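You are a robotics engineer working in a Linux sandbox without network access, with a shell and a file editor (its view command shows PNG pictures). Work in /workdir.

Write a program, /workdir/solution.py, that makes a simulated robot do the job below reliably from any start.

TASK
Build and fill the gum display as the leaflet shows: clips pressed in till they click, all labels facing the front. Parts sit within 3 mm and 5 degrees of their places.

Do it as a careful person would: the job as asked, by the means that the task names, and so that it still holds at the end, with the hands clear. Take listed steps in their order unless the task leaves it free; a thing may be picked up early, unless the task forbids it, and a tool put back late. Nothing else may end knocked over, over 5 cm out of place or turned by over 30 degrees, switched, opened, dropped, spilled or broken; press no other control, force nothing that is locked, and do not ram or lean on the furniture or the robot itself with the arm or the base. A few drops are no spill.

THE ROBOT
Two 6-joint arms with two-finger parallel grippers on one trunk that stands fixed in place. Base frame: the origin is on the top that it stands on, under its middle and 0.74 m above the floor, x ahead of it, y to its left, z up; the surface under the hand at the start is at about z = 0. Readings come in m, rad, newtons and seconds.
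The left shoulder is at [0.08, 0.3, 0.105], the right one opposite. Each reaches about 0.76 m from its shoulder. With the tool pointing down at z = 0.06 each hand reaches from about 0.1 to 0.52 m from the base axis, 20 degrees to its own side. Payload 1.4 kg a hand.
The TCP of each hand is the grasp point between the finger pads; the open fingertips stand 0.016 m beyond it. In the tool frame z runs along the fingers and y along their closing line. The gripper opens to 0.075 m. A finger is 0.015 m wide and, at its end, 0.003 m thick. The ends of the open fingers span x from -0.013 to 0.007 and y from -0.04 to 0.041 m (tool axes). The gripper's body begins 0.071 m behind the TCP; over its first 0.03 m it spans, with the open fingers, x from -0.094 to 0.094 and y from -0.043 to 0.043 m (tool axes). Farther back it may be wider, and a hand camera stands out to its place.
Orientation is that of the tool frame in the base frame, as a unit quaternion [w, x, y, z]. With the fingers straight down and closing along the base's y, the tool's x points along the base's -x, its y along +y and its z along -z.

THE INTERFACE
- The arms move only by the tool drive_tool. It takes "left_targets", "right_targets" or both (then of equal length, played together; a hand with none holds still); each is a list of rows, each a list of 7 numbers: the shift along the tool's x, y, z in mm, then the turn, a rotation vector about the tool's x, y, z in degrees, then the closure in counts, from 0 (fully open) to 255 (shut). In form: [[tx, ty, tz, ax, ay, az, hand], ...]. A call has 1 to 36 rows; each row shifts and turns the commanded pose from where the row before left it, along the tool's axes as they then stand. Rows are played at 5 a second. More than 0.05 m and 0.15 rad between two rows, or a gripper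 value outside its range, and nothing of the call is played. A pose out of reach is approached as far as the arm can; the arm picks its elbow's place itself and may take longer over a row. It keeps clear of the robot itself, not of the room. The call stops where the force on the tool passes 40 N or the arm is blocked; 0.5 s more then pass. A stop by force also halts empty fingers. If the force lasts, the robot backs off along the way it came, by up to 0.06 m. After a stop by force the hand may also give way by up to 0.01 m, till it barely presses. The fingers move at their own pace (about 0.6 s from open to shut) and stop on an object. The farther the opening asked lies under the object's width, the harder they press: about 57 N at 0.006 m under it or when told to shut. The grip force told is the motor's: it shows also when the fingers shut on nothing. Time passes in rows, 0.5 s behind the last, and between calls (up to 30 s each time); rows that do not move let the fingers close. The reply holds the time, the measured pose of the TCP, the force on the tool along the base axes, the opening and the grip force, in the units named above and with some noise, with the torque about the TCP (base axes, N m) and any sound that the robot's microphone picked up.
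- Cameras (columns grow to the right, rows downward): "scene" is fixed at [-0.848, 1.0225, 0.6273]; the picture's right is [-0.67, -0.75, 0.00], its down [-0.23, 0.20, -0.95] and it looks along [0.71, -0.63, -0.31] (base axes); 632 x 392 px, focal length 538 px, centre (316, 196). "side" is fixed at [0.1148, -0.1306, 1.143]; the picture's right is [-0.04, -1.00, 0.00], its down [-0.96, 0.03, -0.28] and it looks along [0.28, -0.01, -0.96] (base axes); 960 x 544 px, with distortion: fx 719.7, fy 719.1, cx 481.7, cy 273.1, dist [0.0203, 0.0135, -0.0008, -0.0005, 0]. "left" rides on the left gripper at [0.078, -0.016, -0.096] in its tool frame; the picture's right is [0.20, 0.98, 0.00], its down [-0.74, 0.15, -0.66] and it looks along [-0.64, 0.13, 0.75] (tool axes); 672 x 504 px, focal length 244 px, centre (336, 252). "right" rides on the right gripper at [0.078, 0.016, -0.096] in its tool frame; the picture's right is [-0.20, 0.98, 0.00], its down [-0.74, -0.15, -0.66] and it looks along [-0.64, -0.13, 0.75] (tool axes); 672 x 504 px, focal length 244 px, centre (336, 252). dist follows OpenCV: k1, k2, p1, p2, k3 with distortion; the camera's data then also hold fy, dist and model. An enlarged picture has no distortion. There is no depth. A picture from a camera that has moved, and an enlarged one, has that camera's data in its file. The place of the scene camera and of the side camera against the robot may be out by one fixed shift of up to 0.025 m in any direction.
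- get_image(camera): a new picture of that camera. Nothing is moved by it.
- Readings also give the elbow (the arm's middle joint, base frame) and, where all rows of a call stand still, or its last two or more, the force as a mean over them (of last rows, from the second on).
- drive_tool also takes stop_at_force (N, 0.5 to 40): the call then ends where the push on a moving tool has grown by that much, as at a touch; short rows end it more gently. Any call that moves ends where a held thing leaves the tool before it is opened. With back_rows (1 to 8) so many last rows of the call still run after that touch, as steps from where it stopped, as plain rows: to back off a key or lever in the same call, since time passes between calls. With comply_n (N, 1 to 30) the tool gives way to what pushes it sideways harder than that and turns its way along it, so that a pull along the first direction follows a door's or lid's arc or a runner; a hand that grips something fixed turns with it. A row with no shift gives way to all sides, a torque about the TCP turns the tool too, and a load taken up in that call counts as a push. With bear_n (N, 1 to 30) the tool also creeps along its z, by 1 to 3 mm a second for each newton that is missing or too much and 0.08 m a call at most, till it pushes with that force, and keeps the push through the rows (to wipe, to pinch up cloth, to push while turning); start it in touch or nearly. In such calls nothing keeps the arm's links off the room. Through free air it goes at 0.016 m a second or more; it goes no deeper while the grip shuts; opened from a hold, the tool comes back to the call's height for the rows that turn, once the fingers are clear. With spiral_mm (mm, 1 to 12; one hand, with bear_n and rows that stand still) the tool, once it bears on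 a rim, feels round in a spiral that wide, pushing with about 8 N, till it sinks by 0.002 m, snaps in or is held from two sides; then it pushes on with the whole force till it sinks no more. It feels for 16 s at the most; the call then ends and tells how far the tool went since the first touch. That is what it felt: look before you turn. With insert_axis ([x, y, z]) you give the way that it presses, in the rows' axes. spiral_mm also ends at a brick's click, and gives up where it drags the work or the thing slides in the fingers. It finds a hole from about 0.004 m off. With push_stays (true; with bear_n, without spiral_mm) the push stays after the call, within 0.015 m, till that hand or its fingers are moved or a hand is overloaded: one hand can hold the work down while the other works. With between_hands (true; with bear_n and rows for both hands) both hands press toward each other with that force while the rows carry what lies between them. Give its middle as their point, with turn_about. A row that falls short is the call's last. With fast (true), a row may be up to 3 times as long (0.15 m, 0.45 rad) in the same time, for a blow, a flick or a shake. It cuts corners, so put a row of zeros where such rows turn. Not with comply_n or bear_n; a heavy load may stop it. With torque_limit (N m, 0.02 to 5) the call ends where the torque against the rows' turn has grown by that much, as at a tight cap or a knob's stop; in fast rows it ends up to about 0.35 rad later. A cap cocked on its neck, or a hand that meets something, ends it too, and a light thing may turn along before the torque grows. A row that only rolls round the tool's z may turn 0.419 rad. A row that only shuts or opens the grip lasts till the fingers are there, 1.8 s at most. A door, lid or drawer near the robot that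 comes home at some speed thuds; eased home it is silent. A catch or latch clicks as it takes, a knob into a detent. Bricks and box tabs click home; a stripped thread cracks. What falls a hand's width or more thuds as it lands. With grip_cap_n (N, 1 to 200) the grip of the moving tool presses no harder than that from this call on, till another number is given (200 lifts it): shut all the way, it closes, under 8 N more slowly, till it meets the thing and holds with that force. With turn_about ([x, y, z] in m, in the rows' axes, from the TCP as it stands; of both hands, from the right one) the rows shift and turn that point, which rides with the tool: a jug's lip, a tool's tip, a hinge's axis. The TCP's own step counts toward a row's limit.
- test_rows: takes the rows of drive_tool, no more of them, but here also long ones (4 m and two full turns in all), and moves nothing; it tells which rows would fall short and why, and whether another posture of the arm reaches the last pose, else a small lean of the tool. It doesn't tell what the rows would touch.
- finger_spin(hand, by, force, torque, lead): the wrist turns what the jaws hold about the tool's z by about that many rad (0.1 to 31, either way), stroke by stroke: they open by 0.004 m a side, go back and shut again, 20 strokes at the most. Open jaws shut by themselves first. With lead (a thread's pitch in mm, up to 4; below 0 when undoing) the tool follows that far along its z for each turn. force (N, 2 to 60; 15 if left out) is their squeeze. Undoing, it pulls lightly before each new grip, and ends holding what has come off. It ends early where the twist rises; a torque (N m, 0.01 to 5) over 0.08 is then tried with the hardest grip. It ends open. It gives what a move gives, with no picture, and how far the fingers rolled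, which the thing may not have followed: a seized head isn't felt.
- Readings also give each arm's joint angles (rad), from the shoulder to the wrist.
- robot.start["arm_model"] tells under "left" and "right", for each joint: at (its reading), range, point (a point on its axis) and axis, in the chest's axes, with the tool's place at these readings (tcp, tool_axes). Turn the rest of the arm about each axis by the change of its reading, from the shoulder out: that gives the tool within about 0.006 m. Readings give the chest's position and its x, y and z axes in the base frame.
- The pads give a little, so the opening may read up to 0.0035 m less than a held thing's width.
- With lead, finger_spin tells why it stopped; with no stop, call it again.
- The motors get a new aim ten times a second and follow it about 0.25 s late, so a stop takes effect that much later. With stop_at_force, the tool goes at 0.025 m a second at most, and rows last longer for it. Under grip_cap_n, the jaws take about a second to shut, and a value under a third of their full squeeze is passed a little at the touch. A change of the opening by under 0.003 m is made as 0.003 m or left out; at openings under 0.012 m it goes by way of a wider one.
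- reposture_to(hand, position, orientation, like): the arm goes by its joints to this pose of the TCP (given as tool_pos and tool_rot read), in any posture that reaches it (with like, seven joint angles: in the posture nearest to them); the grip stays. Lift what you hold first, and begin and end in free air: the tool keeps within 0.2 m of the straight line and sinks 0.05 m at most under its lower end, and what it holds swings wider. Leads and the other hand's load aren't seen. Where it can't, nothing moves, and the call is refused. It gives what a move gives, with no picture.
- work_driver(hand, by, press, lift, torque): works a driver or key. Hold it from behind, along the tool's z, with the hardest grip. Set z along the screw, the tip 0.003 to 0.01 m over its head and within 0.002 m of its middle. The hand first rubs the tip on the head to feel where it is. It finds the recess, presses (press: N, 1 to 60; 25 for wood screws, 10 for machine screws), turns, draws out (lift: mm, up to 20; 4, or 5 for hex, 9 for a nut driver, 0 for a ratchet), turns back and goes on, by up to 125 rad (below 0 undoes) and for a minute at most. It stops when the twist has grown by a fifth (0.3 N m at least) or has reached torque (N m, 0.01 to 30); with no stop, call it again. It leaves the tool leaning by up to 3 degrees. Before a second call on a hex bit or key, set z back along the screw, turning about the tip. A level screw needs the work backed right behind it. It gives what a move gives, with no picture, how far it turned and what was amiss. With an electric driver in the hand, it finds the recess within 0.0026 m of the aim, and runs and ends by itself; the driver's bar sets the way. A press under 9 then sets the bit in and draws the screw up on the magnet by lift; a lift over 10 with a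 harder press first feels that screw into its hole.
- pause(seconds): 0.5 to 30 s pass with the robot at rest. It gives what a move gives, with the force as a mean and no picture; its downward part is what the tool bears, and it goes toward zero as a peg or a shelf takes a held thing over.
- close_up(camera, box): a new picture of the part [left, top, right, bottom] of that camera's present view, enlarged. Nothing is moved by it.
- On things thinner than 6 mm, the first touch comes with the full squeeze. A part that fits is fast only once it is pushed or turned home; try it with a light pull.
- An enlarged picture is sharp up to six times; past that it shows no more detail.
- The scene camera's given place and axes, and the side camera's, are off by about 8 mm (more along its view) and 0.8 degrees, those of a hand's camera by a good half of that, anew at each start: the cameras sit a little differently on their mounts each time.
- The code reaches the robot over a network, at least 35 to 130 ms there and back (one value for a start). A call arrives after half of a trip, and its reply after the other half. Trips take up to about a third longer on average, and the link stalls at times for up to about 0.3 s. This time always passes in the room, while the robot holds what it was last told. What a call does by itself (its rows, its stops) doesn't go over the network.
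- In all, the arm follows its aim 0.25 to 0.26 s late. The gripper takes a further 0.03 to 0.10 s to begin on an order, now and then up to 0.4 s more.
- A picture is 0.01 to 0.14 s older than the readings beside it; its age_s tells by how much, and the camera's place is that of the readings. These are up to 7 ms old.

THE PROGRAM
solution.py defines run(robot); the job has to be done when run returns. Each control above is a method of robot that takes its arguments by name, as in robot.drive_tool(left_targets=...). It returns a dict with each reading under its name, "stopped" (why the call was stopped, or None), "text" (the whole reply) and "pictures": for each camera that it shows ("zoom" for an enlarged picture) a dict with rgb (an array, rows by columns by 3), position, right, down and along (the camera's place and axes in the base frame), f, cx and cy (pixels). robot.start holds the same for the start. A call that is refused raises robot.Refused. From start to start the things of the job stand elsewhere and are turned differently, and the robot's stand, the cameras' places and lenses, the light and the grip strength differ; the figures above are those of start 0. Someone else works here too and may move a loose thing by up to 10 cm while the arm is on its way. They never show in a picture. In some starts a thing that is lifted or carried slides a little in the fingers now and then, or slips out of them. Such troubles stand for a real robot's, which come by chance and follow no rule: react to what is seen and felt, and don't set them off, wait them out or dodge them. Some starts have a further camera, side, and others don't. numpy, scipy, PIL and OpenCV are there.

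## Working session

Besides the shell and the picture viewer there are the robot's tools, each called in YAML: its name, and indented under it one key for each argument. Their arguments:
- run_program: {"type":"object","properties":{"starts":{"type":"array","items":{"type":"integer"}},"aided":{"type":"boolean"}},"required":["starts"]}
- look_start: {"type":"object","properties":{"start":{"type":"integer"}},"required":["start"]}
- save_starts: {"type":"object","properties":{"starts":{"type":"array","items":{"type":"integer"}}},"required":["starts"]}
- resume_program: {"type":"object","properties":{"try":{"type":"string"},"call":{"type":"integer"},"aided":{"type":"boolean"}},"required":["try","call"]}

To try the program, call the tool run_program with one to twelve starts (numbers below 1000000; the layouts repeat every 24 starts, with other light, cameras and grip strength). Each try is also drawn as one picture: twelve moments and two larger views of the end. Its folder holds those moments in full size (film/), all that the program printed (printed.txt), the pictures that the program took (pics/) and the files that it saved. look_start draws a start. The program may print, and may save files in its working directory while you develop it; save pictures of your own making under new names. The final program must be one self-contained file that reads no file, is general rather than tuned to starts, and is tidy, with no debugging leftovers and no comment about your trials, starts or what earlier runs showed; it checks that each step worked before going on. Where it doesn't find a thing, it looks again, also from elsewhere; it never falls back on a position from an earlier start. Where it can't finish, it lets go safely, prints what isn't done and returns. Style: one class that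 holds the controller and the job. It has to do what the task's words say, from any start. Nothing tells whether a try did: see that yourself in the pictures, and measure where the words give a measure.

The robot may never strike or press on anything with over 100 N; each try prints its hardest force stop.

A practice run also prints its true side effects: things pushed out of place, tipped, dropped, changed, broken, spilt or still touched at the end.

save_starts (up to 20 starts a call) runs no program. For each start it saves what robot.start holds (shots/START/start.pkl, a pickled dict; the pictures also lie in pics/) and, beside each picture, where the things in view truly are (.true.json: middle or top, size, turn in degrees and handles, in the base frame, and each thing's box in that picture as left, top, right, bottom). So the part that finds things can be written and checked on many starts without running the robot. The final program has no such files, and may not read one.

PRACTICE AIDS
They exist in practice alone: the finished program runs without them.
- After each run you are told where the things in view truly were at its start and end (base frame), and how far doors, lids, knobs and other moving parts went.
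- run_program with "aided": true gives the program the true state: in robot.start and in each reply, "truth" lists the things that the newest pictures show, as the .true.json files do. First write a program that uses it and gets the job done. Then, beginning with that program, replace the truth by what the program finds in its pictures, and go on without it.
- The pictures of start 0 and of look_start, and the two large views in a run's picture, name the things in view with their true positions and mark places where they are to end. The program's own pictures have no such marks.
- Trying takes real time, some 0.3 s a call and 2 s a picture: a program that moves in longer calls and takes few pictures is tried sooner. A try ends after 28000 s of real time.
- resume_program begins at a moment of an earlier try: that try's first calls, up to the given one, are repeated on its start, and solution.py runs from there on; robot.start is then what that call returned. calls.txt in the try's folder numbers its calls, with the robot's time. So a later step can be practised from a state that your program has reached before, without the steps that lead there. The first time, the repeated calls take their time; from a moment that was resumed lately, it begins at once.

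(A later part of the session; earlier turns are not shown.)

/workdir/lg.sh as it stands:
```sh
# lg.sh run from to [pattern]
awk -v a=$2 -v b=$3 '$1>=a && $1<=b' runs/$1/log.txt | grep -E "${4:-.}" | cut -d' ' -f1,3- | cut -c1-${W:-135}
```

```bash
cd /workdir && for d in $(ls -dv runs/026_*); do echo $d; grep -E 'TROUBLE|!! [^N]' $d/log.txt | cut -c1-230 | head -14; done
```

```text
runs/026_start24
917 1327s TROUBLE the right arm was stopped: row 1 (row 1: the arm would meet the robot's body; short by 0.009 m and 0.0 rad) advance set_down let_go slide drive
runs/026_start27
1142 1557s TROUBLE the lemon pot is not where it should be advance pick grasp
1151 1570s TROUBLE the lemon pot is not where it should be advance pick grasp
1159 1588s   !! stopped in row 19 (right hand): the force on the tool passed its limit at 50 N (the readings are from after the stop); the commanded pose is now the measured one None
1160 1588s TROUBLE the right arm was stopped: stopped in row 19 (right hand): the force on the tool passed its limit at 50 N (the readings are from after the stop); the commanded pose is now the measured one advance pick grasp tra
1168 1601s   !! stopped in row 5 (right hand): the force on the tool passed its limit at 42 N (the readings are from after the stop); the commanded pose is now the measured one None
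1169 1601s TROUBLE it found no way there; nothing moved anchor call _answer
1169 1601s TROUBLE the right arm was stopped: stopped in row 5 (right hand): the force on the tool passed its limit at 42 N (the readings are from after the stop); the commanded pose is now the measured one advance pick grasp trav
1179 1618s   !! stopped in row 18 (right hand): the force on the tool passed its limit at 42 N (the readings are from after the stop); the commanded pose is now the measured one None
1180 1618s TROUBLE it found no way there; nothing moved anchor call _answer
1180 1618s TROUBLE the right arm was stopped: stopped in row 18 (right hand): the force on the tool passed its limit at 42 N (the readings are from after the stop); the commanded pose is now the measured one advance pick grasp sli
1189 1632s TROUBLE the lemon pot is not where it should be advance pick grasp
1201 1653s TROUBLE the lemon pot is not where it should be advance pick grasp
1210 1668s TROUBLE the lemon pot is not where it should be advance pick grasp
runs/026_start34
900 1198s TROUBLE the right arm was stopped: row 2 (row 2: the arm would meet the robot's body; short by 0.013 m and 0.0 rad) advance pick grasp settle slide drive
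912 1215s TROUBLE the right arm was stopped: row 2 (row 2: the arm would meet the robot's body; short by 0.014 m and 0.0 rad) advance pick grasp settle slide drive
924 1235s TROUBLE the right arm was stopped: row 1 (row 1: the arm would meet the robot's body; short by 0.004 m and 0.0 rad) advance pick grasp settle slide drive
936 1252s   !! stopped in row 1 (right hand): the force on the tool passed its limit at 40 N (the readings are from after the stop); the commanded pose is now the measured one None
937 1253s TROUBLE the right arm was stopped: stopped in row 1 (right hand): the force on the tool passed its limit at 40 N (the readings are from after the stop); the commanded pose is now the measured one advance pick grasp settl
955 1277s TROUBLE the fingers did not get the lemon pot advance pick grasp
967 1293s   !! stopped in row 2 (right hand): the force on the tool passed its limit at 42 N (the readings are from after the stop); the commanded pose is now the measured one None
968 1294s TROUBLE the right arm was stopped: stopped in row 2 (right hand): the force on the tool passed its limit at 42 N (the readings are from after the stop); the commanded pose is now the measured one advance pick grasp settl
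980 1314s TROUBLE the right arm was stopped: row 1 (row 1: the arm would meet the robot's body; short by 0.005 m and 0.0 rad) advance pick grasp settle slide drive
992 1330s TROUBLE it found no way there; nothing moved anchor call _answer
992 1330s TROUBLE the right arm was stopped: row 1 (row 1: the arm would meet the robot's body; short by 0.004 m and 0.0 rad) advance pick grasp settle slide drive
1004 1347s TROUBLE the right arm was stopped: row 1 (row 1: the arm would meet the robot's body; short by 0.013 m and 0.0 rad) advance pick grasp settle slide drive
1015 1366s   !! stopped in row 4 (right hand): the force on the tool passed its limit at 44 N (the readings are from after the stop); the commanded pose is now the measured one None
1016 1367s TROUBLE the right arm was stopped: stopped in row 4 (right hand): the force on the tool passed its limit at 44 N (the readings are from after the stop); the commanded pose is now the measured one advance pick grasp sett
runs/026_start35
runs/026_start36
908 1207s TROUBLE the sign is not where it was advance pick inspect
runs/026_start38
612 916s TROUBLE it found no way there; nothing moved anchor call _answer
612 916s TROUBLE the right arm was stopped: row 3 (row 3: the arm would meet the robot's body; short by 0.005 m and 0.14 rad) advance pick grasp travel drive
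689 1018s   !! stopped in row 2 (right hand): the force on the tool passed its limit at 41 N (the readings are from after the stop); the commanded pose is now the measured one None
690 1018s TROUBLE the right arm was stopped: stopped in row 2 (right hand): the force on the tool passed its limit at 41 N (the readings are from after the stop); the commanded pose is now the measured one advance pick grasp settl
706 1040s   !! stopped in row 7 (right hand): the force on the tool passed its limit at 52 N (the readings are from after the stop); the commanded pose is now the measured one None
707 1040s TROUBLE the right arm was stopped: stopped in row 7 (right hand): the force on the tool passed its limit at 52 N (the readings are from after the stop); the commanded pose is now the measured one insert travel drive
707 1040s TROUBLE the right arm was stopped: stopped in row 7 (right hand): the force on the tool passed its limit at 52 N (the readings are from after the stop); the commanded pose is now the measured one advance seat attempt ins
713 1050s   !! stopped in row 5 (right hand): the force on the tool passed its limit at 56 N (the readings are from after the stop); the commanded pose is now the measured one None
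714 1050s TROUBLE the right arm was stopped: stopped in row 5 (right hand): the force on the tool passed its limit at 56 N (the readings are from after the stop); the commanded pose is now the measured one insert travel drive
714 1050s TROUBLE the right arm was stopped: stopped in row 5 (right hand): the force on the tool passed its limit at 56 N (the readings are from after the stop); the commanded pose is now the measured one advance seat attempt ins
723 1066s TROUBLE the right arm was stopped: row 13 (row 13: the arm would meet the other arm; short by 0.015 m and 0.07 rad) advance set_down travel drive
1052 1444s TROUBLE the sign is not where it was advance pick inspect
runs/026_start39
383 575s TROUBLE the pusher is not where it should be advance pick grasp
runs/026_start40
runs/026_start42
runs/026_start43
793 1062s TROUBLE the strawberry pot is not where it should be advance pick grasp
runs/026_start44
runs/026_start46
187 317s TROUBLE the left arm was stopped: row 23 (row 23: the arm can't take that pose from this posture; short by 0.02 m and 0.087 rad) advance hand_over park travel drive
715 1020s TROUBLE the right arm was stopped: row 2 (row 2: the arm would meet the robot's body; short by 0.009 m and 0.0 rad) advance pick grasp settle slide drive
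727 1038s TROUBLE the right arm was stopped: row 2 (row 2: the arm would meet the robot's body; short by 0.009 m and 0.0 rad) advance pick grasp settle slide drive
739 1056s TROUBLE the right arm was stopped: row 2 (row 2: the arm would meet the robot's body; short by 0.009 m and 0.0 rad) advance pick grasp settle slide drive
751 1074s TROUBLE the right arm was stopped: row 2 (row 2: the arm would meet the robot's body; short by 0.009 m and 0.0 rad) advance pick grasp settle slide drive
763 1093s TROUBLE the right arm was stopped: row 2 (row 2: the arm would meet the robot's body; short by 0.008 m and 0.0 rad) advance pick grasp settle slide drive
775 1109s TROUBLE the right arm was stopped: row 2 (row 2: the arm would meet the robot's body; short by 0.009 m and 0.0 rad) advance pick grasp settle slide drive
787 1126s TROUBLE the right arm was stopped: row 2 (row 2: the arm would meet the robot's body; short by 0.01 m and 0.0 rad) advance pick grasp settle slide drive
799 1143s TROUBLE the right arm was stopped: row 2 (row 2: the arm would meet the robot's body; short by 0.009 m and 0.0 rad) advance pick grasp settle slide drive
811 1160s TROUBLE the right arm was stopped: row 2 (row 2: the arm would meet the robot's body; short by 0.01 m and 0.0 rad) advance pick grasp settle slide drive
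```

```bash
cd /workdir && cat src/e_space.py; cat src/x4.py; ls runs/025_*
```

```text
# ---------------------------------------------------------------- free space

def obstacle(T, corners):
    """The box, or the cylinder if they are many, that holds these corners at pose T."""
    if len(corners) == 8:
        own = pose(unit(corners[[4, 2, 1]] - corners[0]).T)
        T, corners = T @ own, apply(inv(own), corners)
    low, high = corners.min(0), corners.max(0)
    half = (high - low) / 2
    radius = half[0] * (len(corners) > 60)
    centre, extent = apply(T, low + half), abs(T[:3, :3]) @ half
    return Record(axes=T[:3, :3], centre=centre, half=half - [radius, radius, 0], radius=radius,
                  low=centre - extent, high=centre + extent)


def obstacles_of(things):
    return [obstacle(thing.pose, solid) for thing in things for solid in thing.kind.shape.solids]


def clearance(points, radii, obstacles, balls=None, enough=0.03):
    """For each set of spheres, its least distance to the obstacles and to further spheres."""
    flat, radii = points.reshape(-1, 3), np.broadcast_to(radii, points.shape[:-1]).ravel()
    least = np.full(len(flat), enough)
    low, high = flat.T - (radii + enough), flat.T + (radii + enough)
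    lowest, highest = low.min(1, initial=9), high.max(1, initial=-9)

    def within(a, b):
        if (a > highest).any() or (b < lowest).any():
            return []
        near = np.flatnonzero((low[2] < b[2]) & (low[1] < b[1]) & (high[1] > a[1]))
        return near[(low[0, near] < b[0]) & (high[0, near] > a[0])]

    for thing in obstacles:
        near = within(thing.low, thing.high)
        if len(near):
            x, y, z = (abs((flat[near] - thing.centre) @ thing.axes) - thing.half).T
            out = np.hypot(x.clip(0), y.clip(0)) + np.maximum(x, y).clip(max=0) - thing.radius
            out = np.hypot(out.clip(0), z.clip(0)) + np.maximum(out, z).clip(max=0)
            least[near] = np.minimum(least[near], out - radii[near])
    for group in np.array_split(balls, len(balls) // 12 + 1) if balls is not None else ():
        near = within((group[:, :3] - group[:, 3:]).min(0), (group[:, :3] + group[:, 3:]).max(0))
        if len(near):
            least[near] = np.minimum(least[near], (cdist(flat[near], group[:, :3]) - group[:, 3]).min(1) - radii[near])
    return least.reshape(points.shape[:-1]).min(-1)


def chain(a, b, radius, count):
    return np.c_[np.linspace(a, b, count), np.full(count, radius)] * MM


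def finger_balls():
    rows, sections = [], np.array(FINGER_SECTIONS)[::-1].T
    for z in (14.2, 10.5, 6, 1, -5, -12, -20, -30, -41, -53):
        x0, x1, inner, outer = (np.interp(z, sections[0], column) for column in sections[1:5])
        r = (outer - inner) / 2
        count = round((x0 - x1 - 1.5 * r) / max(4.5, 1.9 * r)) + 1
        rows.append(chain([x0 - 0.8 * r, inner + r, z], [x1 + 0.8 * r, inner + r, z], r, count))
    return np.concatenate(rows)


FINGER_BALLS = finger_balls()
HAND_BALLS = np.concatenate([chain([-2, y, -75], [-85, y, -75], 17, 5) for y in (-33, -11, 11, 33)]
                            + [chain([87, -15, -106], [87, 15, -106], 21, 3), chain([60, 0, -114], [0, 0, -120], 20, 3),
                               chain([-78, 0, -100], [-44, 0, -110], 26, 2), chain([-44, 0, -112], [-44, 0, -140], 36, 2)])
LINK_BALLS = (chain([0, 0, 140], [0, 0, 264], 50, 3), chain([30, 0, 50], [245, 0, 60], 46, 6),
              chain([-25, 0, -74], [25, 0, -74], 44, 2))
ROBOT_SOLIDS = [(turn(1, -12 * DEG, -0.01 * X), lathe([(30, 0), (30, 900)]) * MM),
                (shift(-0.02 * X), lathe([(54, 0), (54, 80)]) * MM)]
ROBOT_SOLIDS += [(shift(arm_root(hand)[:3, 3] * [1, 1, 0]), solid * MM) for hand in SIDE
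                 for solid in (slab(76, 204, 0, 22), lathe([(50, 0), (50, 140)]))]
CAMERA_SOLIDS = [block((70, 106), (-30, 30), (-88, -126)) * MM, block((-15, 80), (-12, 12), (-104, -128)) * MM]
FIXTURES = [obstacle(*solid) for solid in ROBOT_SOLIDS]
JOINT_LEVERS = np.array([0.45, 0.45, 0.4, 0.26, 0.2, 0.13])
ROOM = 0.022
GRIP_PLAY = 0.018
RELEASE_PLAY = 0.011


def tool_balls(opening, load=()):
    """Spheres (x, y, z, radius) that stand for the gripper and the points of its load."""
    finger = FINGER_BALLS + [0, opening / 2, 0, 0]
    return np.r_[finger, finger * [1, -1, 1, 1], HAND_BALLS, np.c_[np.reshape(load, (-1, 3)), np.zeros(len(load))]]


def placed(T, balls):
    return np.c_[apply(T, balls[:, :3]), balls[:, 3]]


def arm_balls(root, q, tool):
    return np.concatenate([placed(T, balls) for T, balls in zip(links(root, q), (*LINK_BALLS, tool))])


def arm_solids(arm, readings, opening, fittings=CAMERA_SOLIDS):
    """Convex solids round the upper arm, the forearm, the wrist, the gripper and what is fitted to it."""
    ball, frames = unit(block(*[(-1, 0, 1)] * 3)), links(arm.root, true_joints(arm.errors, readings))
    solids = [np.concatenate([b[:3] + b[3] * ball for b in balls] + [0.04 * ball]) for balls in LINK_BALLS]
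    return [*map(apply, frames, solids), *(apply(frames[3], solid) for solid in [*gripper_solids(opening), *fittings])]


def room(space, q):
    """The free distance round an arm in each of these postures."""
    groups = (*LINK_BALLS, space.tool)
    frames = links(space.root, q)
    points = np.concatenate([apply(T, balls[:, :3]) for T, balls in zip(frames, groups)], 1)
    radii = np.concatenate(groups)[:, 3]
    free = np.minimum(clearance(points, radii, space.obstacles, space.other), (points[..., 2] - radii).min(1) - space.floor)
    outer = space.tool[norm(space.tool[:, :3] + WRIST_TO_TCP) > 0.11][::3]
    for T, balls in zip(frames, LINK_BALLS[:2]):
        local, axis = apply(inv(T) @ frames[3], outer[:, :3]) - balls[0, :3], balls[-1, :3] - balls[0, :3]
        apart = norm(local - (local @ axis / dot(axis, axis)).clip(0, 1)[..., None] * axis)
        free = np.minimum(free, 2 * ((apart - outer[:, 3]).min(1) - balls[0, 3]))
    return free


def stride(a, b):
    return norm((a - b) * JOINT_LEVERS)


def raised(space, q, height):
    """The posture with the TCP that much higher, tilted where the joints' limits ask for it."""
    goal, weights = shift(height * Z) @ forward(space.root, q), np.repeat([1, 0.04], 3)
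    free = np.ones(6)
    for _ in range(8):
        J = jacobian(space.root, q) * weights[:, None] * free
        q = q + np.linalg.solve(J.T @ J + 2e-4 * np.eye(6), J.T @ (gap(goal, forward(space.root, q)) * weights)).clip(-0.3, 0.3)
        free = free * ((q > space.low) & (q < space.high))
        q = q.clip(space.low, space.high)
    return q


def find_path(space, start, goal, rng, growth=0.15):
    """Postures between which the arm can go straight in joint space, or None."""
    ends = room(space, np.array([start, goal])) - 2 * MM

    def passable(a, b):
        q = np.linspace(a, b, int(stride(a, b) / 0.012) + 2)
        wanted = np.minimum(ends[0] + growth * stride(q, start), ends[1] + growth * stride(q, goal)).clip(max=ROOM)
        return all((room(space, q[k::3]) >= wanted[k::3]).all() for k in range(min(3, len(q))))

    if passable(start, goal):
        return [start, goal]
    trees = [[[start]], [[goal]]]
    for tree, height in product(trees, (0.03, 0.03, 0.04, 0.05, 0.07, 0.08)):
        above_it = raised(space, tree[-1][-1], height)
        if passable(tree[-1][-1], above_it):
            tree.append(tree[-1] + [above_it])
    pairs = sorted(product(*trees), key=lambda pair: len(pair[0]) ** 2 + len(pair[1]) ** 2)
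    path = next((a + b[::-1] for a, b in pairs if passable(a[-1], b[-1])), None)
    for attempt in range(0 if path else 500):
        tree, other = trees[attempt % 2], trees[1 - attempt % 2]
        aim = (start + rng.random() * (goal - start) + rng.normal([0, -0.3, -0.1, 0, 0, 0], 0.6)).clip(space.low, space.high)
        branch = min(tree, key=lambda b: stride(b[-1], aim) * rng.uniform(1, 1.5))
        step = branch[-1] + (aim - branch[-1]) * min(1, rng.uniform(0.02, 0.2) / stride(aim, branch[-1]))
        if passable(branch[-1], step):
            tree.append(branch + [step])
            twin = min(other, key=lambda b: stride(b[-1], step) * rng.uniform(1, 1.5))
            if passable(step, twin[-1]):
                path = (tree[-1] + twin[::-1])[::-1 if attempt % 2 else 1]
                break
    if not path:
        return find_path(space, start, goal, rng, growth / 4) if growth > 0.02 else None
    for _ in range(16):
        i, j = np.sort(rng.integers(len(path) - 1, size=2))
        a, b = (path[k] + rng.random() * (path[k + 1] - path[k]) for k in (i, j))
        if i < j and passable(a, b):
            path = path[:i + 1] + [a, b] + path[j + 1:]
    return path


def paced(path, step=0.045):
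    """Postures along a path, one for each row of a drive."""
    q = np.concatenate([np.linspace(a, b, int(stride(a, b) / 0.002) + 2) for a, b in zip(path, path[1:])])
    T = forward(np.eye(4), q)
    moves = gap(T[1:], T[:-1])
    effort = np.max([norm(moves[:, :3]) / step, norm(moves[:, 3:]) / 0.14, abs(np.diff(q, axis=0)).max(1) / 0.2], 0)
    spent = np.r_[0, np.cumsum(effort)]
    marks = np.linspace(0, spent[-1], int(spent[-1]) + 2)[1:]
    return np.stack([np.interp(marks, spent, joint) for joint in q.T], 1)


def viewpoints(arm, target, distances, rng, count=3000):
    """Random postures in which the hand's camera sees a point from above, beyond the fingertips."""
    bearing = np.arctan2(*(target - arm.root[:3, 3])[1::-1])
    pitch, lean, roll, across, down, distance = rng.uniform([-1.7, -1.1, -2, -0.6, -0.6, distances[0]],
                                                            [0.2, 1.1, 2, 0.6, -0.3, distances[1]], (count, 6)).T
    T = turn(2, bearing) @ turn(1, pitch) @ turn(0, lean) @ POINT_DOWN @ turn(2, roll)
    seen = unit(np.c_[across, down, np.ones(count)]) * distance[:, None]
    T[:, :3, 3] = target - (T @ arm.mount @ shift(seen))[:, :3, 3]
    steepness = ((T @ arm.mount)[:, 2, 3] - target[2]) / distance
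    q = inverse(arm.root, T)
    keep = (slack(read_joints(arm.errors, q)) > 0.08) & (steepness > 0.6)
    return q[keep], steepness[keep]




def run(robot):
    import pickle,re
    D=DisplayBuilder(robot);rng=np.random.default_rng(1)
    for arm in D.arms.values():
        D.drive(arm, paced([arm.q, raised(D.space(arm, 0), arm.q, 0.07), np.r_[arm.q[0], -0.1, 1.5, 1.4, 0, arm.q[5]]]))
    for arm in D.arms.values(): D.park(arm)
    def test(arm,Q):
        T=forward(arm_root(arm.hand),np.r_[[arm.aim],Q]);steps=inv(T[:-1])@T[1:]
        rows=np.c_[steps[:,:3,3]/MM,rotvec(steps[:,:3,:3])/DEG,np.full(len(steps),240)]
        try: return robot.test_rows(**{arm.hand+'_targets':rows.tolist()})['text']
        except robot.Refused as e: return 'REF '+str(e)
    arm=D.arms['right'];out=[];D.set_opening(arm,0.004)
    D.travel(arm,np.array([0,0.1,1.7,1.3,0,0]));D.anchor(arm)
    for k in range(350):
        while True:
            a=rng.uniform(-1.5,1.7);r=rng.uniform(.02,.08);p=arm.root[:3,3]*[1,1,0]+[r*np.cos(a),r*np.sin(a),rng.uniform(-.02,.08)]
            R=turn(2,a)@turn(1,rng.normal(.1,.3))@turn(0,rng.normal(0,.25))@POINT_DOWN@turn(2,rng.uniform(-2,2));R[:3,3]=p
            Ts=shift(np.outer(np.linspace(.2,0,26),[np.cos(a),np.sin(a),0]))@R;Q=inverse(arm.root,Ts);ok=slack(Q)>.01
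            if ok[:12].all(): break
        Q=Q[:np.r_[ok,False].argmin()];Q=np.r_[np.linspace(arm.aim,Q[0],11)[1:-1],Q]
        out.append(('body',Q,test(arm,Q),None))
    L=D.arms['left']
    for j in range(12):
        while True:
            T=turn(2,-.8)@turn(1,rng.uniform(-1.2,.1))@turn(0,rng.normal(0,.4))@POINT_DOWN@turn(2,rng.uniform(-2,2));T[:3,3]=rng.uniform([.25,-.05,.22],[.4,.05,.3]);q=inverse(L.root,T)
            if slack(q)>.1 and room(D.present_space(L),q[None])[0]>.025: break
        if not D.attempt(D.travel,L,q): continue
        for k in range(20):
            while True:
                R=turn(2,.8)@turn(1,rng.uniform(-1.4,.1))@turn(0,rng.normal(0,.4))@POINT_DOWN@turn(2,rng.uniform(-2,2));R[:3,3]=apply(T,rng.normal([0,0,-.08],.04))
                way=unit(np.array([0,-1,0])+rng.normal(0,.4,3));Q=inverse(arm.root,shift(np.outer(np.linspace(.2,0,26),way))@R);ok=slack(Q)>.01
                if ok.all(): break
            Q=np.r_[np.linspace(arm.aim,Q[0],11)[1:-1],Q];out.append(('other',Q,test(arm,Q),(L.q.copy(),L.opening)))
    pickle.dump(out,open('probe.pkl','wb'))
calls.txt
film
film.png
pics
printed.txt
probe.pkl
solution.py
```

```bash
cd /workdir && cat src/a_geo.py | sed -n 1,215p
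```

```text
"""Builds and fills the gum display with two arms, guided by the hand cameras."""

from itertools import product
from types import SimpleNamespace as Record

import cv2
import numpy as np
from scipy.spatial import ConvexHull
from scipy.spatial.distance import cdist
from scipy.spatial.transform import Rotation

MM = 1e-3
DEG = np.pi / 180
X, Y, Z = np.eye(3)


# ---------------------------------------------------------------- poses

def rot(vector):
    """Rotation matrices of rotation vectors, for any leading shape."""
    vector = np.asarray(vector, float)
    return Rotation.from_rotvec(vector.reshape(-1, 3)).as_matrix().reshape(vector.shape + (3,))


def rotvec(R):
    return Rotation.from_matrix(R.reshape(-1, 3, 3)).as_rotvec().reshape(R.shape[:-1])


def any_turns(rng, count):
    return Rotation.from_quat(rng.standard_normal((count, 4))).as_matrix()


def pose(R=np.eye(3), p=(0, 0, 0)):
    R, p = np.asarray(R), np.asarray(p)
    T = np.zeros(np.broadcast_shapes(R.shape[:-2], p.shape[:-1]) + (4, 4))
    T[..., :3, :3], T[..., :3, 3], T[..., 3, 3] = R, p, 1
    return T


def shift(p):
    return pose(p=p)


def turn(axis, angle, p=(0, 0, 0)):
    """Poses at p that are turned about the coordinate axis with this number."""
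    angle = np.asarray(angle, float)
    i, j = (axis + 1) % 3, (axis + 2) % 3
    R = np.zeros(angle.shape + (3, 3))
    R[..., axis, axis] = 1
    R[..., i, i] = R[..., j, j] = np.cos(angle)
    R[..., j, i] = np.sin(angle)
    R[..., i, j] = -R[..., j, i]
    return pose(R, p)


def inv(T):
    R = np.swapaxes(T[..., :3, :3], -1, -2)
    return pose(R, -(R @ T[..., :3, 3:])[..., 0])


def apply(T, points):
    """Points carried by one pose, or by each of many."""
    if T.ndim == 2:
        return np.asarray(points) @ T[:3, :3].T + T[:3, 3]
    return points @ np.swapaxes(T[..., :3, :3], -1, -2) + T[..., None, :3, 3]


def norm(v):
    return np.linalg.norm(v, axis=-1)


def unit(v):
    return v / np.maximum(norm(v), 1e-12)[..., None]


def dot(a, b):
    return (a * b).sum(-1)


def stacked(records, name):
    return np.array([getattr(record, name) for record in records])


def gap(A, B, point=(0, 0, 0)):
    """Shift of a body's point and the body's turn that lead from pose B to pose A."""
    moved = ((A - B) @ np.append(point, 1))[..., :3]
    return np.concatenate([moved, rotvec(A[..., :3, :3] @ np.swapaxes(B[..., :3, :3], -1, -2))], -1)


def nudge(T, step, point=(0, 0, 0)):
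    """The inverse of gap: pose T, turned about its point and shifted."""
    centre = apply(T, point)
    return pose(rot(step[..., 3:]), centre + step[..., :3]) @ shift(-centre) @ T


def turned(covariance, axes):
    return np.kron(np.eye(2), axes) @ covariance @ np.kron(np.eye(2), axes.T)


def spread(shifts, turns, axes=np.eye(3)):
    """Covariance of a pose from its deviations (mm, degrees) along the given axes."""
    return turned(np.diag(np.r_[np.ones(3) * shifts * MM, np.ones(3) * turns * DEG] ** 2), axes)


def carried(covariance, offset):
    """The covariance of a pose about a point that lies this far from the one it was given for."""
    lever = np.eye(6)
    lever[:3, 3:] = np.cross(np.eye(3), offset).T
    return lever @ covariance @ lever.T


def blend(expected, seen, centre):
    """Weighs two estimates of a pose; where they are far apart, the thing has moved and the second one counts."""
    step = gap(seen.pose, expected.pose, centre)
    surprise = step @ np.linalg.solve(expected.covariance + seen.covariance, step) / 14
    prior = expected.covariance * np.clip(surprise, 1, 4) ** 2
    gain = prior @ np.linalg.inv(prior + seen.covariance)
    return Record(pose=nudge(expected.pose, gain @ step, centre), covariance=prior - gain @ prior, moved=surprise > 1)


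# ---------------------------------------------------------------- the arms

SIDE = {"left": 1.0, "right": -1.0}
OTHER = {"left": "right", "right": "left"}
UPPER_ARM = 0.264
FOREARM = np.array([0.245, 0, 0.06])
WRIST_LINK = 0.074
SHOULDER_OUT = 0.02
WRIST_TO_TCP = np.array([0.044, 0, 0.1663])
JOINT_LOW = np.array([-2.5, -1.53, 0.3, -1.535, -1.535, -2.059])
JOINT_HIGH = np.array([2.5, 2.05, 3.05, 1.535, 1.535, 2.059])
JOINT_STIFFNESS = np.array([80.0, 80, 80, 10, 10, 10])
FULL_OPENING = 0.075
FINGER_TIP = 0.0157
POINT_DOWN = turn(1, np.pi)


def arm_root(hand):
    """The pose of an arm's first joint, as the readings have it."""
    return shift([0.06, 0.3 * SIDE[hand], 0.105])


def links(root, q):
    """Frames of the upper arm, the forearm, the wrist link and the tool."""
    upper = root @ turn(2, q[..., 0]) @ turn(1, q[..., 1], SHOULDER_OUT * X)
    fore = upper @ turn(1, q[..., 2] - np.pi / 2, UPPER_ARM * Z)
    wrist = fore @ turn(1, q[..., 3] - np.pi / 2, FOREARM)
    tool = wrist @ turn(0, -q[..., 4], -WRIST_LINK * Z) @ POINT_DOWN @ turn(2, q[..., 5])
    return upper, fore, wrist, tool @ shift(WRIST_TO_TCP)


def forward(root, q):
    return links(root, q)[3]


def inverse(root, T):
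    """Joint angles, elbow up, of tool poses; NaN where the arm is too short."""
    T = inv(root) @ T
    R = T[..., :3, :3]
    wrist = T[..., :3, 3] - R @ WRIST_TO_TCP
    yaw = np.arctan2(wrist[..., 1], wrist[..., 0])
    c, s = np.cos(yaw)[..., None], np.sin(yaw)[..., None]
    ahead, across = c * R[..., 0, :] + s * R[..., 1, :], c * R[..., 1, :] - s * R[..., 0, :]
    pitch = np.arctan2(-ahead[..., 2], -R[..., 2, 2])
    out = np.hypot(wrist[..., 0], wrist[..., 1]) - SHOULDER_OUT + WRIST_LINK * np.sin(pitch)
    up = wrist[..., 2] + WRIST_LINK * np.cos(pitch)
    fore = norm(FOREARM)
    cosine = (out ** 2 + up ** 2 - UPPER_ARM ** 2 - fore ** 2) / (2 * UPPER_ARM * fore)
    bend = np.arccos(np.where(abs(cosine) <= 1, cosine, np.nan))
    shoulder = np.arctan2(out, up) - np.arctan2(fore * np.sin(bend), UPPER_ARM + fore * cosine)
    elbow = bend + np.arctan2(FOREARM[2], FOREARM[0])
    return np.stack([yaw, shoulder, elbow, pitch + np.pi - shoulder - elbow,
                     -np.arcsin(across[..., 2].clip(-1, 1)),
                     np.arctan2(across[..., 0], across[..., 1])], -1)


def slack(q):
    """How far the joints are from their nearest limit; negative where out of reach."""
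    return np.nan_to_num(np.minimum(q - JOINT_LOW, JOINT_HIGH - q).min(-1), nan=-1.0)


def jacobian(root, q, point=(0, 0, 0)):
    return gap(forward(root, q + 1e-5 * np.eye(6)), forward(root, q), point).T / 1e-5


def lean_per_newton(root, q, point):
    """How far the soft joints' aim must lie beyond a posture to press a point of the tool down with 1 N."""
    rise = (forward(root, q[..., None, :] + 1e-5 * np.eye(6)) - forward(root, q[..., None, :]))[..., 2, :] / 1e-5
    return -(dot(rise[..., :3], point[..., None, :]) + rise[..., 3]) / JOINT_STIFFNESS


def weight_torques(q):
    """Rough torques (N m) of the arm's own weight at its joints."""
    fore, pitch = q[..., 1] + q[..., 2] - np.pi / 2, q[..., 1:4].sum(-1) - np.pi
    torques = np.zeros(q.shape)
    torques[..., 4] = -0.5 * np.cos(pitch) * np.sin(q[..., 4])
    torques[..., 3] = 0.2 * np.cos(pitch) - (0.95 + 0.5 * np.cos(q[..., 4])) * np.sin(pitch)
    torques[..., 2] = torques[..., 3] + 4.5 * np.cos(fore) + 1.3 * np.sin(fore)
    torques[..., 1] = torques[..., 2] + 7.6 * np.sin(q[..., 1])
    return torques


def nominal_mount(hand):
    """Pose of a hand's camera in its tool frame, as the readings have it."""
    side = SIDE[hand]
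    along = unit(np.array([-0.643, 0.1325 * side, 0.7544]))
    right = unit(np.cross(along, Z))
    return pose(np.c_[right, np.cross(along, right), along], [0.078, -0.016 * side, -0.096])
```

```bash
cd /workdir && W=170 sh lg.sh 026_start46 700 730; echo; W=170 sh lg.sh 026_start34 888 970; echo; W=170 sh lg.sh 026_start38 680 725
```

```text
701   press 14 False [-0.8 -1.4 -0.4 -0.2 0.2 0.1] [0.5, 0.0, 13.3]
702   !! None snap
702   press 20 True [-1.2 -1.6 -1.3 -0.4 0.2 0.0] [1.2, 0.0, 18.2]
705 DONE strawberry ticket
705 PLACE lemon ticket (66,-90,9 y0 t0) cpu 251
705  plan lemon ticket (157,-304,7 y105 t99) right tip(0,-1,4) dir[0.  0.7 0.7] w48 rest (212,-14,7 y47 t99) cost 9.8 0.4s
710    fit r lemon ticket q0.92 [1.5 -0.9 0.2 -165.3 -56.9 -33.8] sd [0.3 0.2 0.5 0.3 0.2 0.1]
710  plan lemon ticket (155,-301,8 y-66 t102) right tip(0,1,4) dir[ 0.  -0.7  0.7] w48 rest (211,54,7 y-128 t103) cost 11.8 0.2s
710  grasp right tip(0,1,4) dir[ 0.  -0.7  0.7] w48
712    fit r lemon ticket q0.95 [1.3 -0.3 0.4 -0.3 -0.4 0.4] sd [0.0 0.1 0.3 0.6 0.3 0.1]
714   text right hand out of reach, approached as far as the arm can: row 2 (row 2: the arm would meet the robot's body; short by 0.009 m and 0.0 rad)
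715 TROUBLE the right arm was stopped: row 2 (row 2: the arm would meet the robot's body; short by 0.009 m and 0.0 rad) advance pick grasp settle slide drive
719    fit r base q0.94 [0.8 0.6 0.7 -0.1 -0.0 0.1] sd [0.1 0.1 0.3 0.2 0.1 0.1]
719 PLACE lemon ticket (66,-90,9 y0 t0) cpu 254
719  plan lemon ticket (155,-301,8 y-66 t102) right tip(0,1,4) dir[ 0.  -0.7  0.7] w48 rest (211,54,7 y-128 t103) cost 12.5 0.2s
722    fit r lemon ticket q0.92 [0.1 -0.3 1.2 -0.2 1.4 -6.3] sd [0.1 0.2 0.3 0.4 0.5 0.2]
722  plan lemon ticket (157,-301,8 y-66 t102) right tip(0,1,4) dir[ 0.  -0.7  0.7] w48 rest (211,54,7 y-128 t103) cost 12.0 0.2s
722  grasp right tip(0,1,4) dir[ 0.  -0.7  0.7] w48
724    fit r lemon ticket q0.95 [-1.0 -0.4 0.3 -0.6 -0.0 -0.2] sd [0.0 0.0 0.3 0.6 0.3 0.1]
726   text right hand out of reach, approached as far as the arm can: row 2 (row 2: the arm would meet the robot's body; short by 0.009 m and 0.0 rad)
727 TROUBLE the right arm was stopped: row 2 (row 2: the arm would meet the robot's body; short by 0.009 m and 0.0 rad) advance pick grasp settle slide drive

888    fit r base q0.81 [0.2 -0.2 0.1 0.2 -0.3 -0.1] sd [0.0 0.1 0.1 0.1 0.1 0.0]
888    rel r [-66.1 -30.2 14.4 -0.1 -0.0 0.3] sd [0.3 0.4 0.6 0.5 0.5 0.5] 
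888   GAUGE - [-0.1 0.6 0.4] maxxy 0.7 maxz 0.5 doubt 0.8
891    fit r mint pot q0.92 [0.6 -0.3 0.2 -0.3 -0.1 -0.0] sd [0.1 0.1 0.1 0.2 0.2 0.2]
892    fit r base q0.78 [0.7 -0.5 -0.0 0.3 -0.4 -0.1] sd [0.1 0.1 0.2 0.1 0.1 0.0]
892    rel r [-66.0 -30.8 14.5 -0.4 0.2 0.1] sd [0.3 0.4 0.7 0.5 0.4 0.6] 
892   CHECK mint pot true[0.1 0.4 0.2 1.0 0.0] 0.13 True
892 DONE mint pot
892 PLACE strawberry pot (0,-30,14 y0 t0) cpu 262
892  plan strawberry pot (156,-294,0 y0 t0) right tip(-1,2,60) dir[-0.1  0.2 -1. ] w45 seat (0,-30,14 y0 t0) cost 3.0 0.4s
895    fit r strawberry pot q0.93 [4.1 -2.3 0.9 0.9 -0.1 161.5] sd [0.1 0.1 0.3 0.1 0.1 0.2]
895  plan strawberry pot (156,-296,0 y161 t0) right tip(0,0,60) dir[ 0.  0. -1.] w45 seat (0,-30,14 y180 t0) cost 4.4 0.2s
895  grasp right tip(0,0,60) dir[ 0.  0. -1.] w45
897    fit r strawberry pot q0.88 [-0.7 0.3 -0.1 -0.3 -0.8 -0.2] sd [0.1 0.1 0.3 0.1 0.2 0.3]
899   text right hand out of reach, approached as far as the arm can: row 2 (row 2: the arm would meet the robot's body; short by 0.013 m and 0.0 rad)
900 TROUBLE the right arm was stopped: row 2 (row 2: the arm would meet the robot's body; short by 0.013 m and 0.0 rad) advance pick grasp settle slide drive
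904    fit r base q0.88 [-1.7 1.2 0.5 -0.2 0.2 0.1] sd [0.1 0.1 0.2 0.1 0.2 0.1]
904 PLACE strawberry pot (0,-30,14 y0 t0) cpu 265
904  plan strawberry pot (156,-296,0 y161 t0) right tip(1,-1,60) dir[ 0.2 -0.2 -1. ] w45 seat (0,-30,14 y180 t0) cost 4.8 0.2s
907    fit r strawberry pot q0.95 [6.6 0.8 1.0 1.2 0.2 176.5] sd [0.1 0.0 0.3 0.1 0.1 0.2]
907  plan strawberry pot (155,-295,0 y-18 t0) right tip(0,0,60) dir[ 0.  0. -1.] w45 seat (0,-30,14 y0 t0) cost 4.4 0.3s
907  grasp right tip(0,0,60) dir[ 0.  0. -1.] w45
909    fit r strawberry pot q0.93 [0.5 0.4 -0.1 0.2 -0.7 -0.6] sd [0.1 0.1 0.3 0.1 0.3 2.9]
911   text right hand out of reach, approached as far as the arm can: row 2 (row 2: the arm would meet the robot's body; short by 0.014 m and 0.0 rad)
912 TROUBLE the right arm was stopped: row 2 (row 2: the arm would meet the robot's body; short by 0.014 m and 0.0 rad) advance pick grasp settle slide drive
916    fit r base q0.93 [0.9 0.2 0.2 -0.4 0.1 0.5] sd [0.1 0.1 0.3 0.2 0.2 0.1]
916 PLACE strawberry pot (0,-30,14 y0 t0) cpu 268
916  plan strawberry pot (155,-295,0 y-18 t0) right tip(0,-2,60) dir[-0.1 -0.2 -1. ] w45 seat (0,-30,14 y180 t0) cost 4.7 0.3s
919    fit r strawberry pot q0.92 [0.7 -0.6 1.0 -0.3 1.0 161.7] sd [0.1 0.1 0.3 0.1 0.1 0.2]
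919  plan strawberry pot (156,-296,0 y161 t0) right tip(0,2,60) dir[ 0.1  0.2 -1. ] w45 seat (0,-30,14 y0 t0) cost 4.7 0.3s
919  grasp right tip(0,2,60) dir[ 0.1  0.2 -1. ] w45
921    fit r strawberry pot q0.94 [0.4 1.0 0.2 0.6 -0.1 -0.1] sd [0.1 0.1 0.3 0.2 0.1 3.5]
923   text right hand out of reach, approached as far as the arm can: row 1 (row 1: the arm would meet the robot's body; short by 0.004 m and 0.0 rad)
924 TROUBLE the right arm was stopped: row 1 (row 1: the arm would meet the robot's body; short by 0.004 m and 0.0 rad) advance pick grasp settle slide drive
928    fit r base q0.93 [0.5 0.8 0.6 -0.1 0.2 -0.4] sd [0.1 0.1 0.3 0.2 0.2 0.1]
928 PLACE lemon pot (66,-30,14 y0 t0) cpu 270
928  plan lemon pot (566,-559,0 y0 t0) right tip(0,-5,62) dir[-0.  -0.7 -0.7] w45 seat (66,-30,14 y180 t0) cost 4.5 0.2s
931    fit r lemon pot q0.93 [-1.0 1.1 0.9 -0.4 0.1 78.6] sd [0.1 0.1 0.3 0.2 0.1 0.2]
931  plan lemon pot (565,-558,0 y78 t0) right tip(-2,-4,62) dir[-0.4 -0.7 -0.5] w45 seat (66,-30,14 y180 t0) cost 2.3 0.3s
931  grasp right tip(-2,-4,62) dir[-0.4 -0.7 -0.5] w45
932   LAG right [ 0.52 -1.14 -1.44 -2.83 -1.91 -0.2 ]
933   TRUTH header sign [0.407, -0.553, 0.09] -175.0 2 off 85
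933    fit r lemon pot q0.88 [-1.9 -0.5 0.3 -0.9 -0.1 -0.6] sd [0.1 0.2 0.1 0.2 0.1 0.2]
936   !! stopped in row 1 (right hand): the force on the tool passed its limit at 40 N (the readings are from after the stop); the commanded pose is now the measured one 
936   text stops so far: 1, the hardest at 40 N stopped in row 1 (right hand): the force on the tool passed its limit at 40 N (the readings are from after the stop); the 
937   text stops so far: 1, the hardest at 40 N
937 TROUBLE the right arm was stopped: stopped in row 1 (right hand): the force on the tool passed its limit at 40 N (the readings are from after the stop); the commanded
941   TRUTH header sign [0.408, -0.553, 0.089] -175.0 2 off 84
941   TRUTH header sign [0.408, -0.55, 0.089] -175.0 0 off 87
941    fit r base q0.94 [-0.5 -0.8 0.5 -0.1 0.1 0.0] sd [0.1 0.1 0.3 0.2 0.2 0.1]
941 PLACE lemon pot (66,-30,14 y0 t0) cpu 273
941  plan lemon pot (565,-558,0 y78 t0) right tip(-2,-4,62) dir[-0.4 -0.7 -0.5] w45 seat (66,-30,14 y180 t0) cost 3.0 0.2s
942   LAG right [ 1.43 -2.47  0.67  5.53 -4.29  0.78]
943   TRUTH header sign [0.41, -0.553, 0.09] -175.0 2 off 83
944    fit r lemon pot q0.92 [-0.4 -0.9 -0.5 -1.3 -0.4 -12.5] sd [0.1 0.1 0.3 0.1 0.1 0.2]
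944  plan lemon pot (565,-564,0 y77 t1) right tip(-2,-4,62) dir[-0.4 -0.7 -0.5] w45 seat (66,-30,14 y180 t0) cost 3.0 0.4s
944  grasp right tip(-2,-4,62) dir[-0.4 -0.7 -0.5] w45
946    fit r lemon pot q0.89 [-1.5 3.6 2.1 -0.1 -0.1 0.7] sd [0.1 0.2 0.1 0.2 0.1 0.2]
951   settle 4 [23.4 12.2 19.1 0.1 -5.3 3.1]
952   shut right 0.0 37.4
955 TROUBLE the fingers did not get the lemon pot advance pick grasp
959   TRUTH header sign [0.41, -0.554, 0.09] -175.0 3 off 82
959   TRUTH header sign [0.409, -0.553, 0.089] -175.0 2 off 83
959    fit r base q0.93 [0.1 0.3 0.4 -0.0 0.3 -0.1] sd [0.1 0.1 0.2 0.2 0.1 0.1]
959 PLACE lemon pot (66,-30,14 y0 t0) cpu 276
959  plan lemon pot (565,-564,0 y77 t1) right tip(-3,-3,62) dir[-0.6 -0.6 -0.5] w45 seat (66,-30,14 y180 t0) cost 3.2 0.2s
962    fit r lemon pot q0.79 [-0.4 -0.3 -0.2 -0.5 -0.3 -1.8] sd [0.1 0.2 0.3 0.2 0.1 0.6]
962  plan lemon pot (564,-560,0 y73 t0) right tip(-3,-3,62) dir[-0.6 -0.6 -0.5] w45 seat (66,-30,14 y180 t0) cost 3.1 0.8s
962  grasp right tip(-3,-3,62) dir[-0.6 -0.6 -0.5] w45
964   TRUTH header sign [0.408, -0.55, 0.089] -175.0 0 off 87
964    fit r lemon pot q0.87 [1.4 3.6 1.7 -0.8 0.0 5.3] sd [0.1 0.2 0.1 0.2 0.1 0.2]
967   !! stopped in row 2 (right hand): the force on the tool passed its limit at 42 N (the readings are from after the stop); the commanded pose is now the measured one 
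967   text stops so far: 2, the hardest at 42 N stopped in row 2 (right hand): the force on the tool passed its limit at 42 N (the readings are from after the stop); the 
968   text stops so far: 2, the hardest at 42 N
968 TROUBLE the right arm was stopped: stopped in row 2 (right hand): the force on the tool passed its limit at 42 N (the readings are from after the stop); the commanded

682    fit r mint pot q0.83 [-0.2 -2.2 -0.2 -0.8 0.1 2.8] sd [0.0 0.2 0.2 0.1 0.1 0.7]
682  plan mint pot (150,-561,0 y17 t0) right tip(0,0,60) dir[ 0.1 -0.2 -1. ] w45 seat (-66,19,14 y180 t0) cost 1.3 0.6s
682  grasp right tip(0,0,60) dir[ 0.1 -0.2 -1. ] w45
684   TRUTH header sign [0.329, -0.563, 0.089] 179.0 2 off 113
684    fit r mint pot q0.78 [0.2 -0.3 -0.1 0.2 -0.4 -1.0] sd [0.1 0.1 0.2 0.1 0.1 0.7]
689   !! stopped in row 2 (right hand): the force on the tool passed its limit at 41 N (the readings are from after the stop); the commanded pose is now the measured one 
689   text stops so far: 1, the hardest at 41 N stopped in row 2 (right hand): the force on the tool passed its limit at 41 N (the readings are from after the stop); the 
690   text stops so far: 1, the hardest at 41 N
690 TROUBLE the right arm was stopped: stopped in row 2 (right hand): the force on the tool passed its limit at 41 N (the readings are from after the stop); the commanded
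694    fit r base q0.89 [0.4 0.8 -0.1 0.3 0.0 0.3] sd [0.1 0.2 0.4 0.2 0.2 0.1]
694 PLACE mint pot (-66,19,14 y0 t0) cpu 245
694  plan mint pot (150,-561,0 y17 t0) right tip(1,-2,60) dir[ 0.2 -0.4 -0.9] w45 seat (-66,19,14 y180 t0) cost 1.3 0.3s
694  plan mint pot (495,-612,0 y29 t0) right tip(-1,-5,62) dir[-0.2 -0.8 -0.5] w45 seat (-66,19,14 y180 t0) cost 3.1 0.3s
697    fit r mint pot q0.83 [0.5 -0.1 -0.0 -0.6 -0.1 9.4] sd [0.0 0.2 0.3 0.1 0.1 0.6]
697  plan mint pot (150,-561,0 y24 t0) right tip(1,-2,60) dir[ 0.2 -0.4 -0.9] w45 seat (-66,19,14 y180 t0) cost 1.3 0.3s
697  grasp right tip(1,-2,60) dir[ 0.2 -0.4 -0.9] w45
699    fit r mint pot q0.70 [1.8 -0.1 -0.2 -0.1 -0.6 0.8] sd [0.1 0.1 0.2 0.1 0.2 0.7]
699    fit r mint pot q0.85 [1.2 0.4 0.2 0.3 -0.4 -20.2] sd [0.1 0.1 0.1 0.1 0.2 0.2]
699    wide 5 [1.7 -0.1 -0.1 -0.0 -0.5 0.2]
701   settle 1 [0.3 -0.3 -0.5 -0.2 -0.4 0.1]
702   shut right 44.6 59.7
704   settle 2 [-0.4 0.2 0.0 0.2 -0.1 0.1]
705    fit r mint pot q0.66 [0.2 -0.8 1.3 -0.6 -0.1 -0.6] sd [0.1 0.1 0.1 0.2 0.2 0.7]
705    fit r mint pot q0.74 [0.1 -0.6 1.3 -0.3 -0.1 -16.7] sd [0.1 0.1 0.1 0.1 0.2 0.6]
705    wide 5 [0.2 -0.8 1.3 -0.5 -0.0 -0.3]
705  plan mint pot (152,-560,34 y24 t0) right tip(1,-2,60) dir[ 0.3 -0.4 -0.9] w45 seat (-66,19,14 y180 t0) cost 1.7 0.2s
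706   !! stopped in row 7 (right hand): the force on the tool passed its limit at 52 N (the readings are from after the stop); the commanded pose is now the measured one 
706   text stops so far: 2, the hardest at 52 N stopped in row 7 (right hand): the force on the tool passed its limit at 52 N (the readings are from after the stop); the 
707   text stops so far: 2, the hardest at 52 N
707 TROUBLE the right arm was stopped: stopped in row 7 (right hand): the force on the tool passed its limit at 52 N (the readings are from after the stop); the commanded
707 TROUBLE the right arm was stopped: stopped in row 7 (right hand): the force on the tool passed its limit at 52 N (the readings are from after the stop); the commanded
708   shut right 44.6 60.5
709   settle 1 [-1.2 0.9 -2.1 0.2 0.3 -0.1]
710   TRUTH header sign [0.331, -0.558, 0.091] 179.0 3 off 116
710   TRUTH header sign [0.33, -0.558, 0.089] 179.0 2 off 116
710    fit r mint pot q0.65 [1.6 -0.8 -0.3 -2.7 -5.4 -1.4] sd [0.1 0.1 0.2 0.3 0.2 0.8]
710    fit r mint pot q0.84 [1.0 -0.3 0.1 -8.9 -6.5 -21.4] sd [0.1 0.1 0.1 0.2 0.2 0.2]
710    wide 5 [1.0 -0.3 0.1 -8.9 -6.5 -21.4]
712    fit l base q0.84 [0.8 -2.9 1.8 -0.2 0.0 -0.1] sd [0.2 0.1 0.5 0.2 0.1 0.1]
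712 PLACE mint pot (-66,19,14 y0 t0) cpu 252
712  plan mint pot (206,-537,92 y4 t16) right tip(3,-2,59) dir[ 0.3 -0.3 -0.9] w45 seat (-66,19,14 y180 t0) cost 4.4 0.2s
713   !! stopped in row 5 (right hand): the force on the tool passed its limit at 56 N (the readings are from after the stop); the commanded pose is now the measured one 
713   text stops so far: 3, the hardest at 56 N stopped in row 5 (right hand): the force on the tool passed its limit at 56 N (the readings are from after the stop); the 
714   text stops so far: 3, the hardest at 56 N
714 TROUBLE the right arm was stopped: stopped in row 5 (right hand): the force on the tool passed its limit at 56 N (the readings are from after the stop); the commanded
714 TROUBLE the right arm was stopped: stopped in row 5 (right hand): the force on the tool passed its limit at 56 N (the readings are from after the stop); the commanded
717   shut right 44.6 59.8
718   settle 1 [-0.1 1.0 -2.2 0.3 -0.1 0.0]
719   TRUTH header sign [0.331, -0.558, 0.091] 179.0 3 off 116
719   TRUTH header sign [0.329, -0.561, 0.089] 179.0 0 off 115
719    fit r mint pot q0.83 [-0.5 -0.3 0.2 -0.3 -0.1 -0.1] sd [0.1 0.1 0.1 0.2 0.2 0.2]
721    fit l base q0.85 [-1.1 1.5 0.4 0.1 0.2 0.1] sd [0.2 0.2 0.6 0.3 0.2 0.1]
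721 PLACE mint pot (-66,19,14 y0 t0) cpu 253
721  plan mint pot (192,-545,142 y11 t37) right tip(3,-2,59) dir[ 0.3 -0.3 -0.9] w45 rest (161,-6,0 y128 t0) cost 5.7 0.2s
722   text right hand out of reach, approached as far as the arm can: row 13 (row 13: the arm would meet the other arm; short by 0.015 m and 0.07 rad) stops so far: 3, th
723   text stops so far: 3, the hardest at 56 N
723 TROUBLE the right arm was stopped: row 13 (row 13: the arm would meet the other arm; short by 0.015 m and 0.07 rad) advance set_down travel drive
```

```bash
cd /workdir && cat pb.py; cat t12.py | head -40; cat tl.py
```

```text
exec(open('rp.py').read())
import re,collections
O=pickle.load(open('runs/025_start9/probe.pkl','rb'))
print(collections.Counter((k,re.sub(r'[-\d.]+','#',t)[:110]) for k,Q,t,_ in O).most_common(8))
root=arm_root('right');tool=tool_balls(.004);A=[];B=[]
def self_gap(q):
    fr=links(root,q);P=apply(fr[3],tool[:,:3])
    sp=Record(root=root,tool=tool,obstacles=[],other=None,floor=-1)
    return np.c_[clearance(P,tool[:,3],FIXTURES[5:6],enough=.2),clearance(P,tool[:,3],FIXTURES[4:5],enough=.2),room(sp,q)]*1e3
for k,Q,t,o in O:
    m=re.search(r'row (\d+)',t)
    if k=='body':
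        if m and 'body' in t[:t.find(')')+1 or None]: i=int(m[1])-1;A.append(np.r_[i,self_gap(Q[i-1:i+1]).T.ravel(),Q[i]])
    elif m and 'other arm' in t:
        i=int(m[1])-1;ob=arm_balls(arm_root('left'),o[0],tool_balls(o[1]))
        B.append([i]+[clearance(b[:,:3],b[:,3],[],ob,.2)*1e3 for b in (arm_balls(root,q,tool) for q in Q[i-1:i+1])] if i>9 else [0,0,0])
A=np.array(A);print(len(A));print(A[A[:,0]>9][:25]);B=np.array(B);B=B[B[:,0]>0];print(len(B),np.percentile(B[:,1:],[0,10,50,75,90,97,100],axis=0).T)
for d,n in (('9',107),('9',803),('13',562)):
    T=tape('runs/024_start'+d);r=T[n][2];q=(np.delete(r['right_joint angles'],2)-[0,0,0,0,np.pi/2,0])
    print(d,n,q,self_gap(np.array([q+f*lean_per_newton(root,q,.025*Z) for f in (0,7,14,25,33)])).T)
exec(open('/workdir/rp.py').read())
I=[]
for s,p in ((12,[.099,-.438,.068]),(13,[.081,-.432,.068]),(19,[.097,-.457,.068])):
    D,V=surveyed(s,'/workdir/runs/018_start%d'%s);all_=D.things;D.things=D.things[:6];D.cover(V);k=D.kinds['mint pot'];p=np.array(p)
    S=spots(k,V,*WORKSPACE);print(s,[i for i,x in enumerate(S) if norm((x-p)[:2])<.03],len(S),match(k,V,p)[0].max(),[ '%.2f'%match(k,V,x)[0].max() for x in S[:12]])
    t=D.things[5];D.cover(V,t);print(np.round([print_ahead(t,v) for v in V],2));p=apply(t.pose,[0,0,.14])
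    I+=([crop(v,p,90,items=[t]) for v in V if sees(v,p) and v.hand=='right']+[np.zeros((9,9,3),np.uint8)]*6)[:6]
mont(I,'/workdir/v/a.png',6)
# tl.py run name from to : truth of a thing and tool position, in the base's frame
exec(open('rp.py').read())
T=tape('runs/'+sys.argv[1]);B=None
for n,(name,k,r) in enumerate(T[:int(sys.argv[4])+1]):
    tr=r.get('truth') or [];tr=tr.get('things',[]) if isinstance(tr,dict) else tr
    for t in tr:
        if 'base' in t['name'] and 'centre' in t: B=turn(2,t['yaw']*DEG,np.array(t['centre'])*[1,1,0])
    if n>=int(sys.argv[3]) and name=='drive_tool':
        h='left' if 'left_targets' in k else 'right';p=np.array(r[h+'_tool_pos'])
        C=sorted([t for t in tr if sys.argv[2] in t['name'] and 'centre' in t],key=lambda t:norm(p-t['centre']))[:1]
        print(n,h[0],len(k[h+'_targets']),F(apply(inv(B),p)*1e3),'%.1f'%(r[h+'_opening']*1e3),'F',F(np.array(r[h+'_contact_force'])@B[:3,:3]),*[(F(apply(inv(B),t['centre'])*1e3),t['yaw'],t['tilt']) for t in C],r.get('heard') or '')
```

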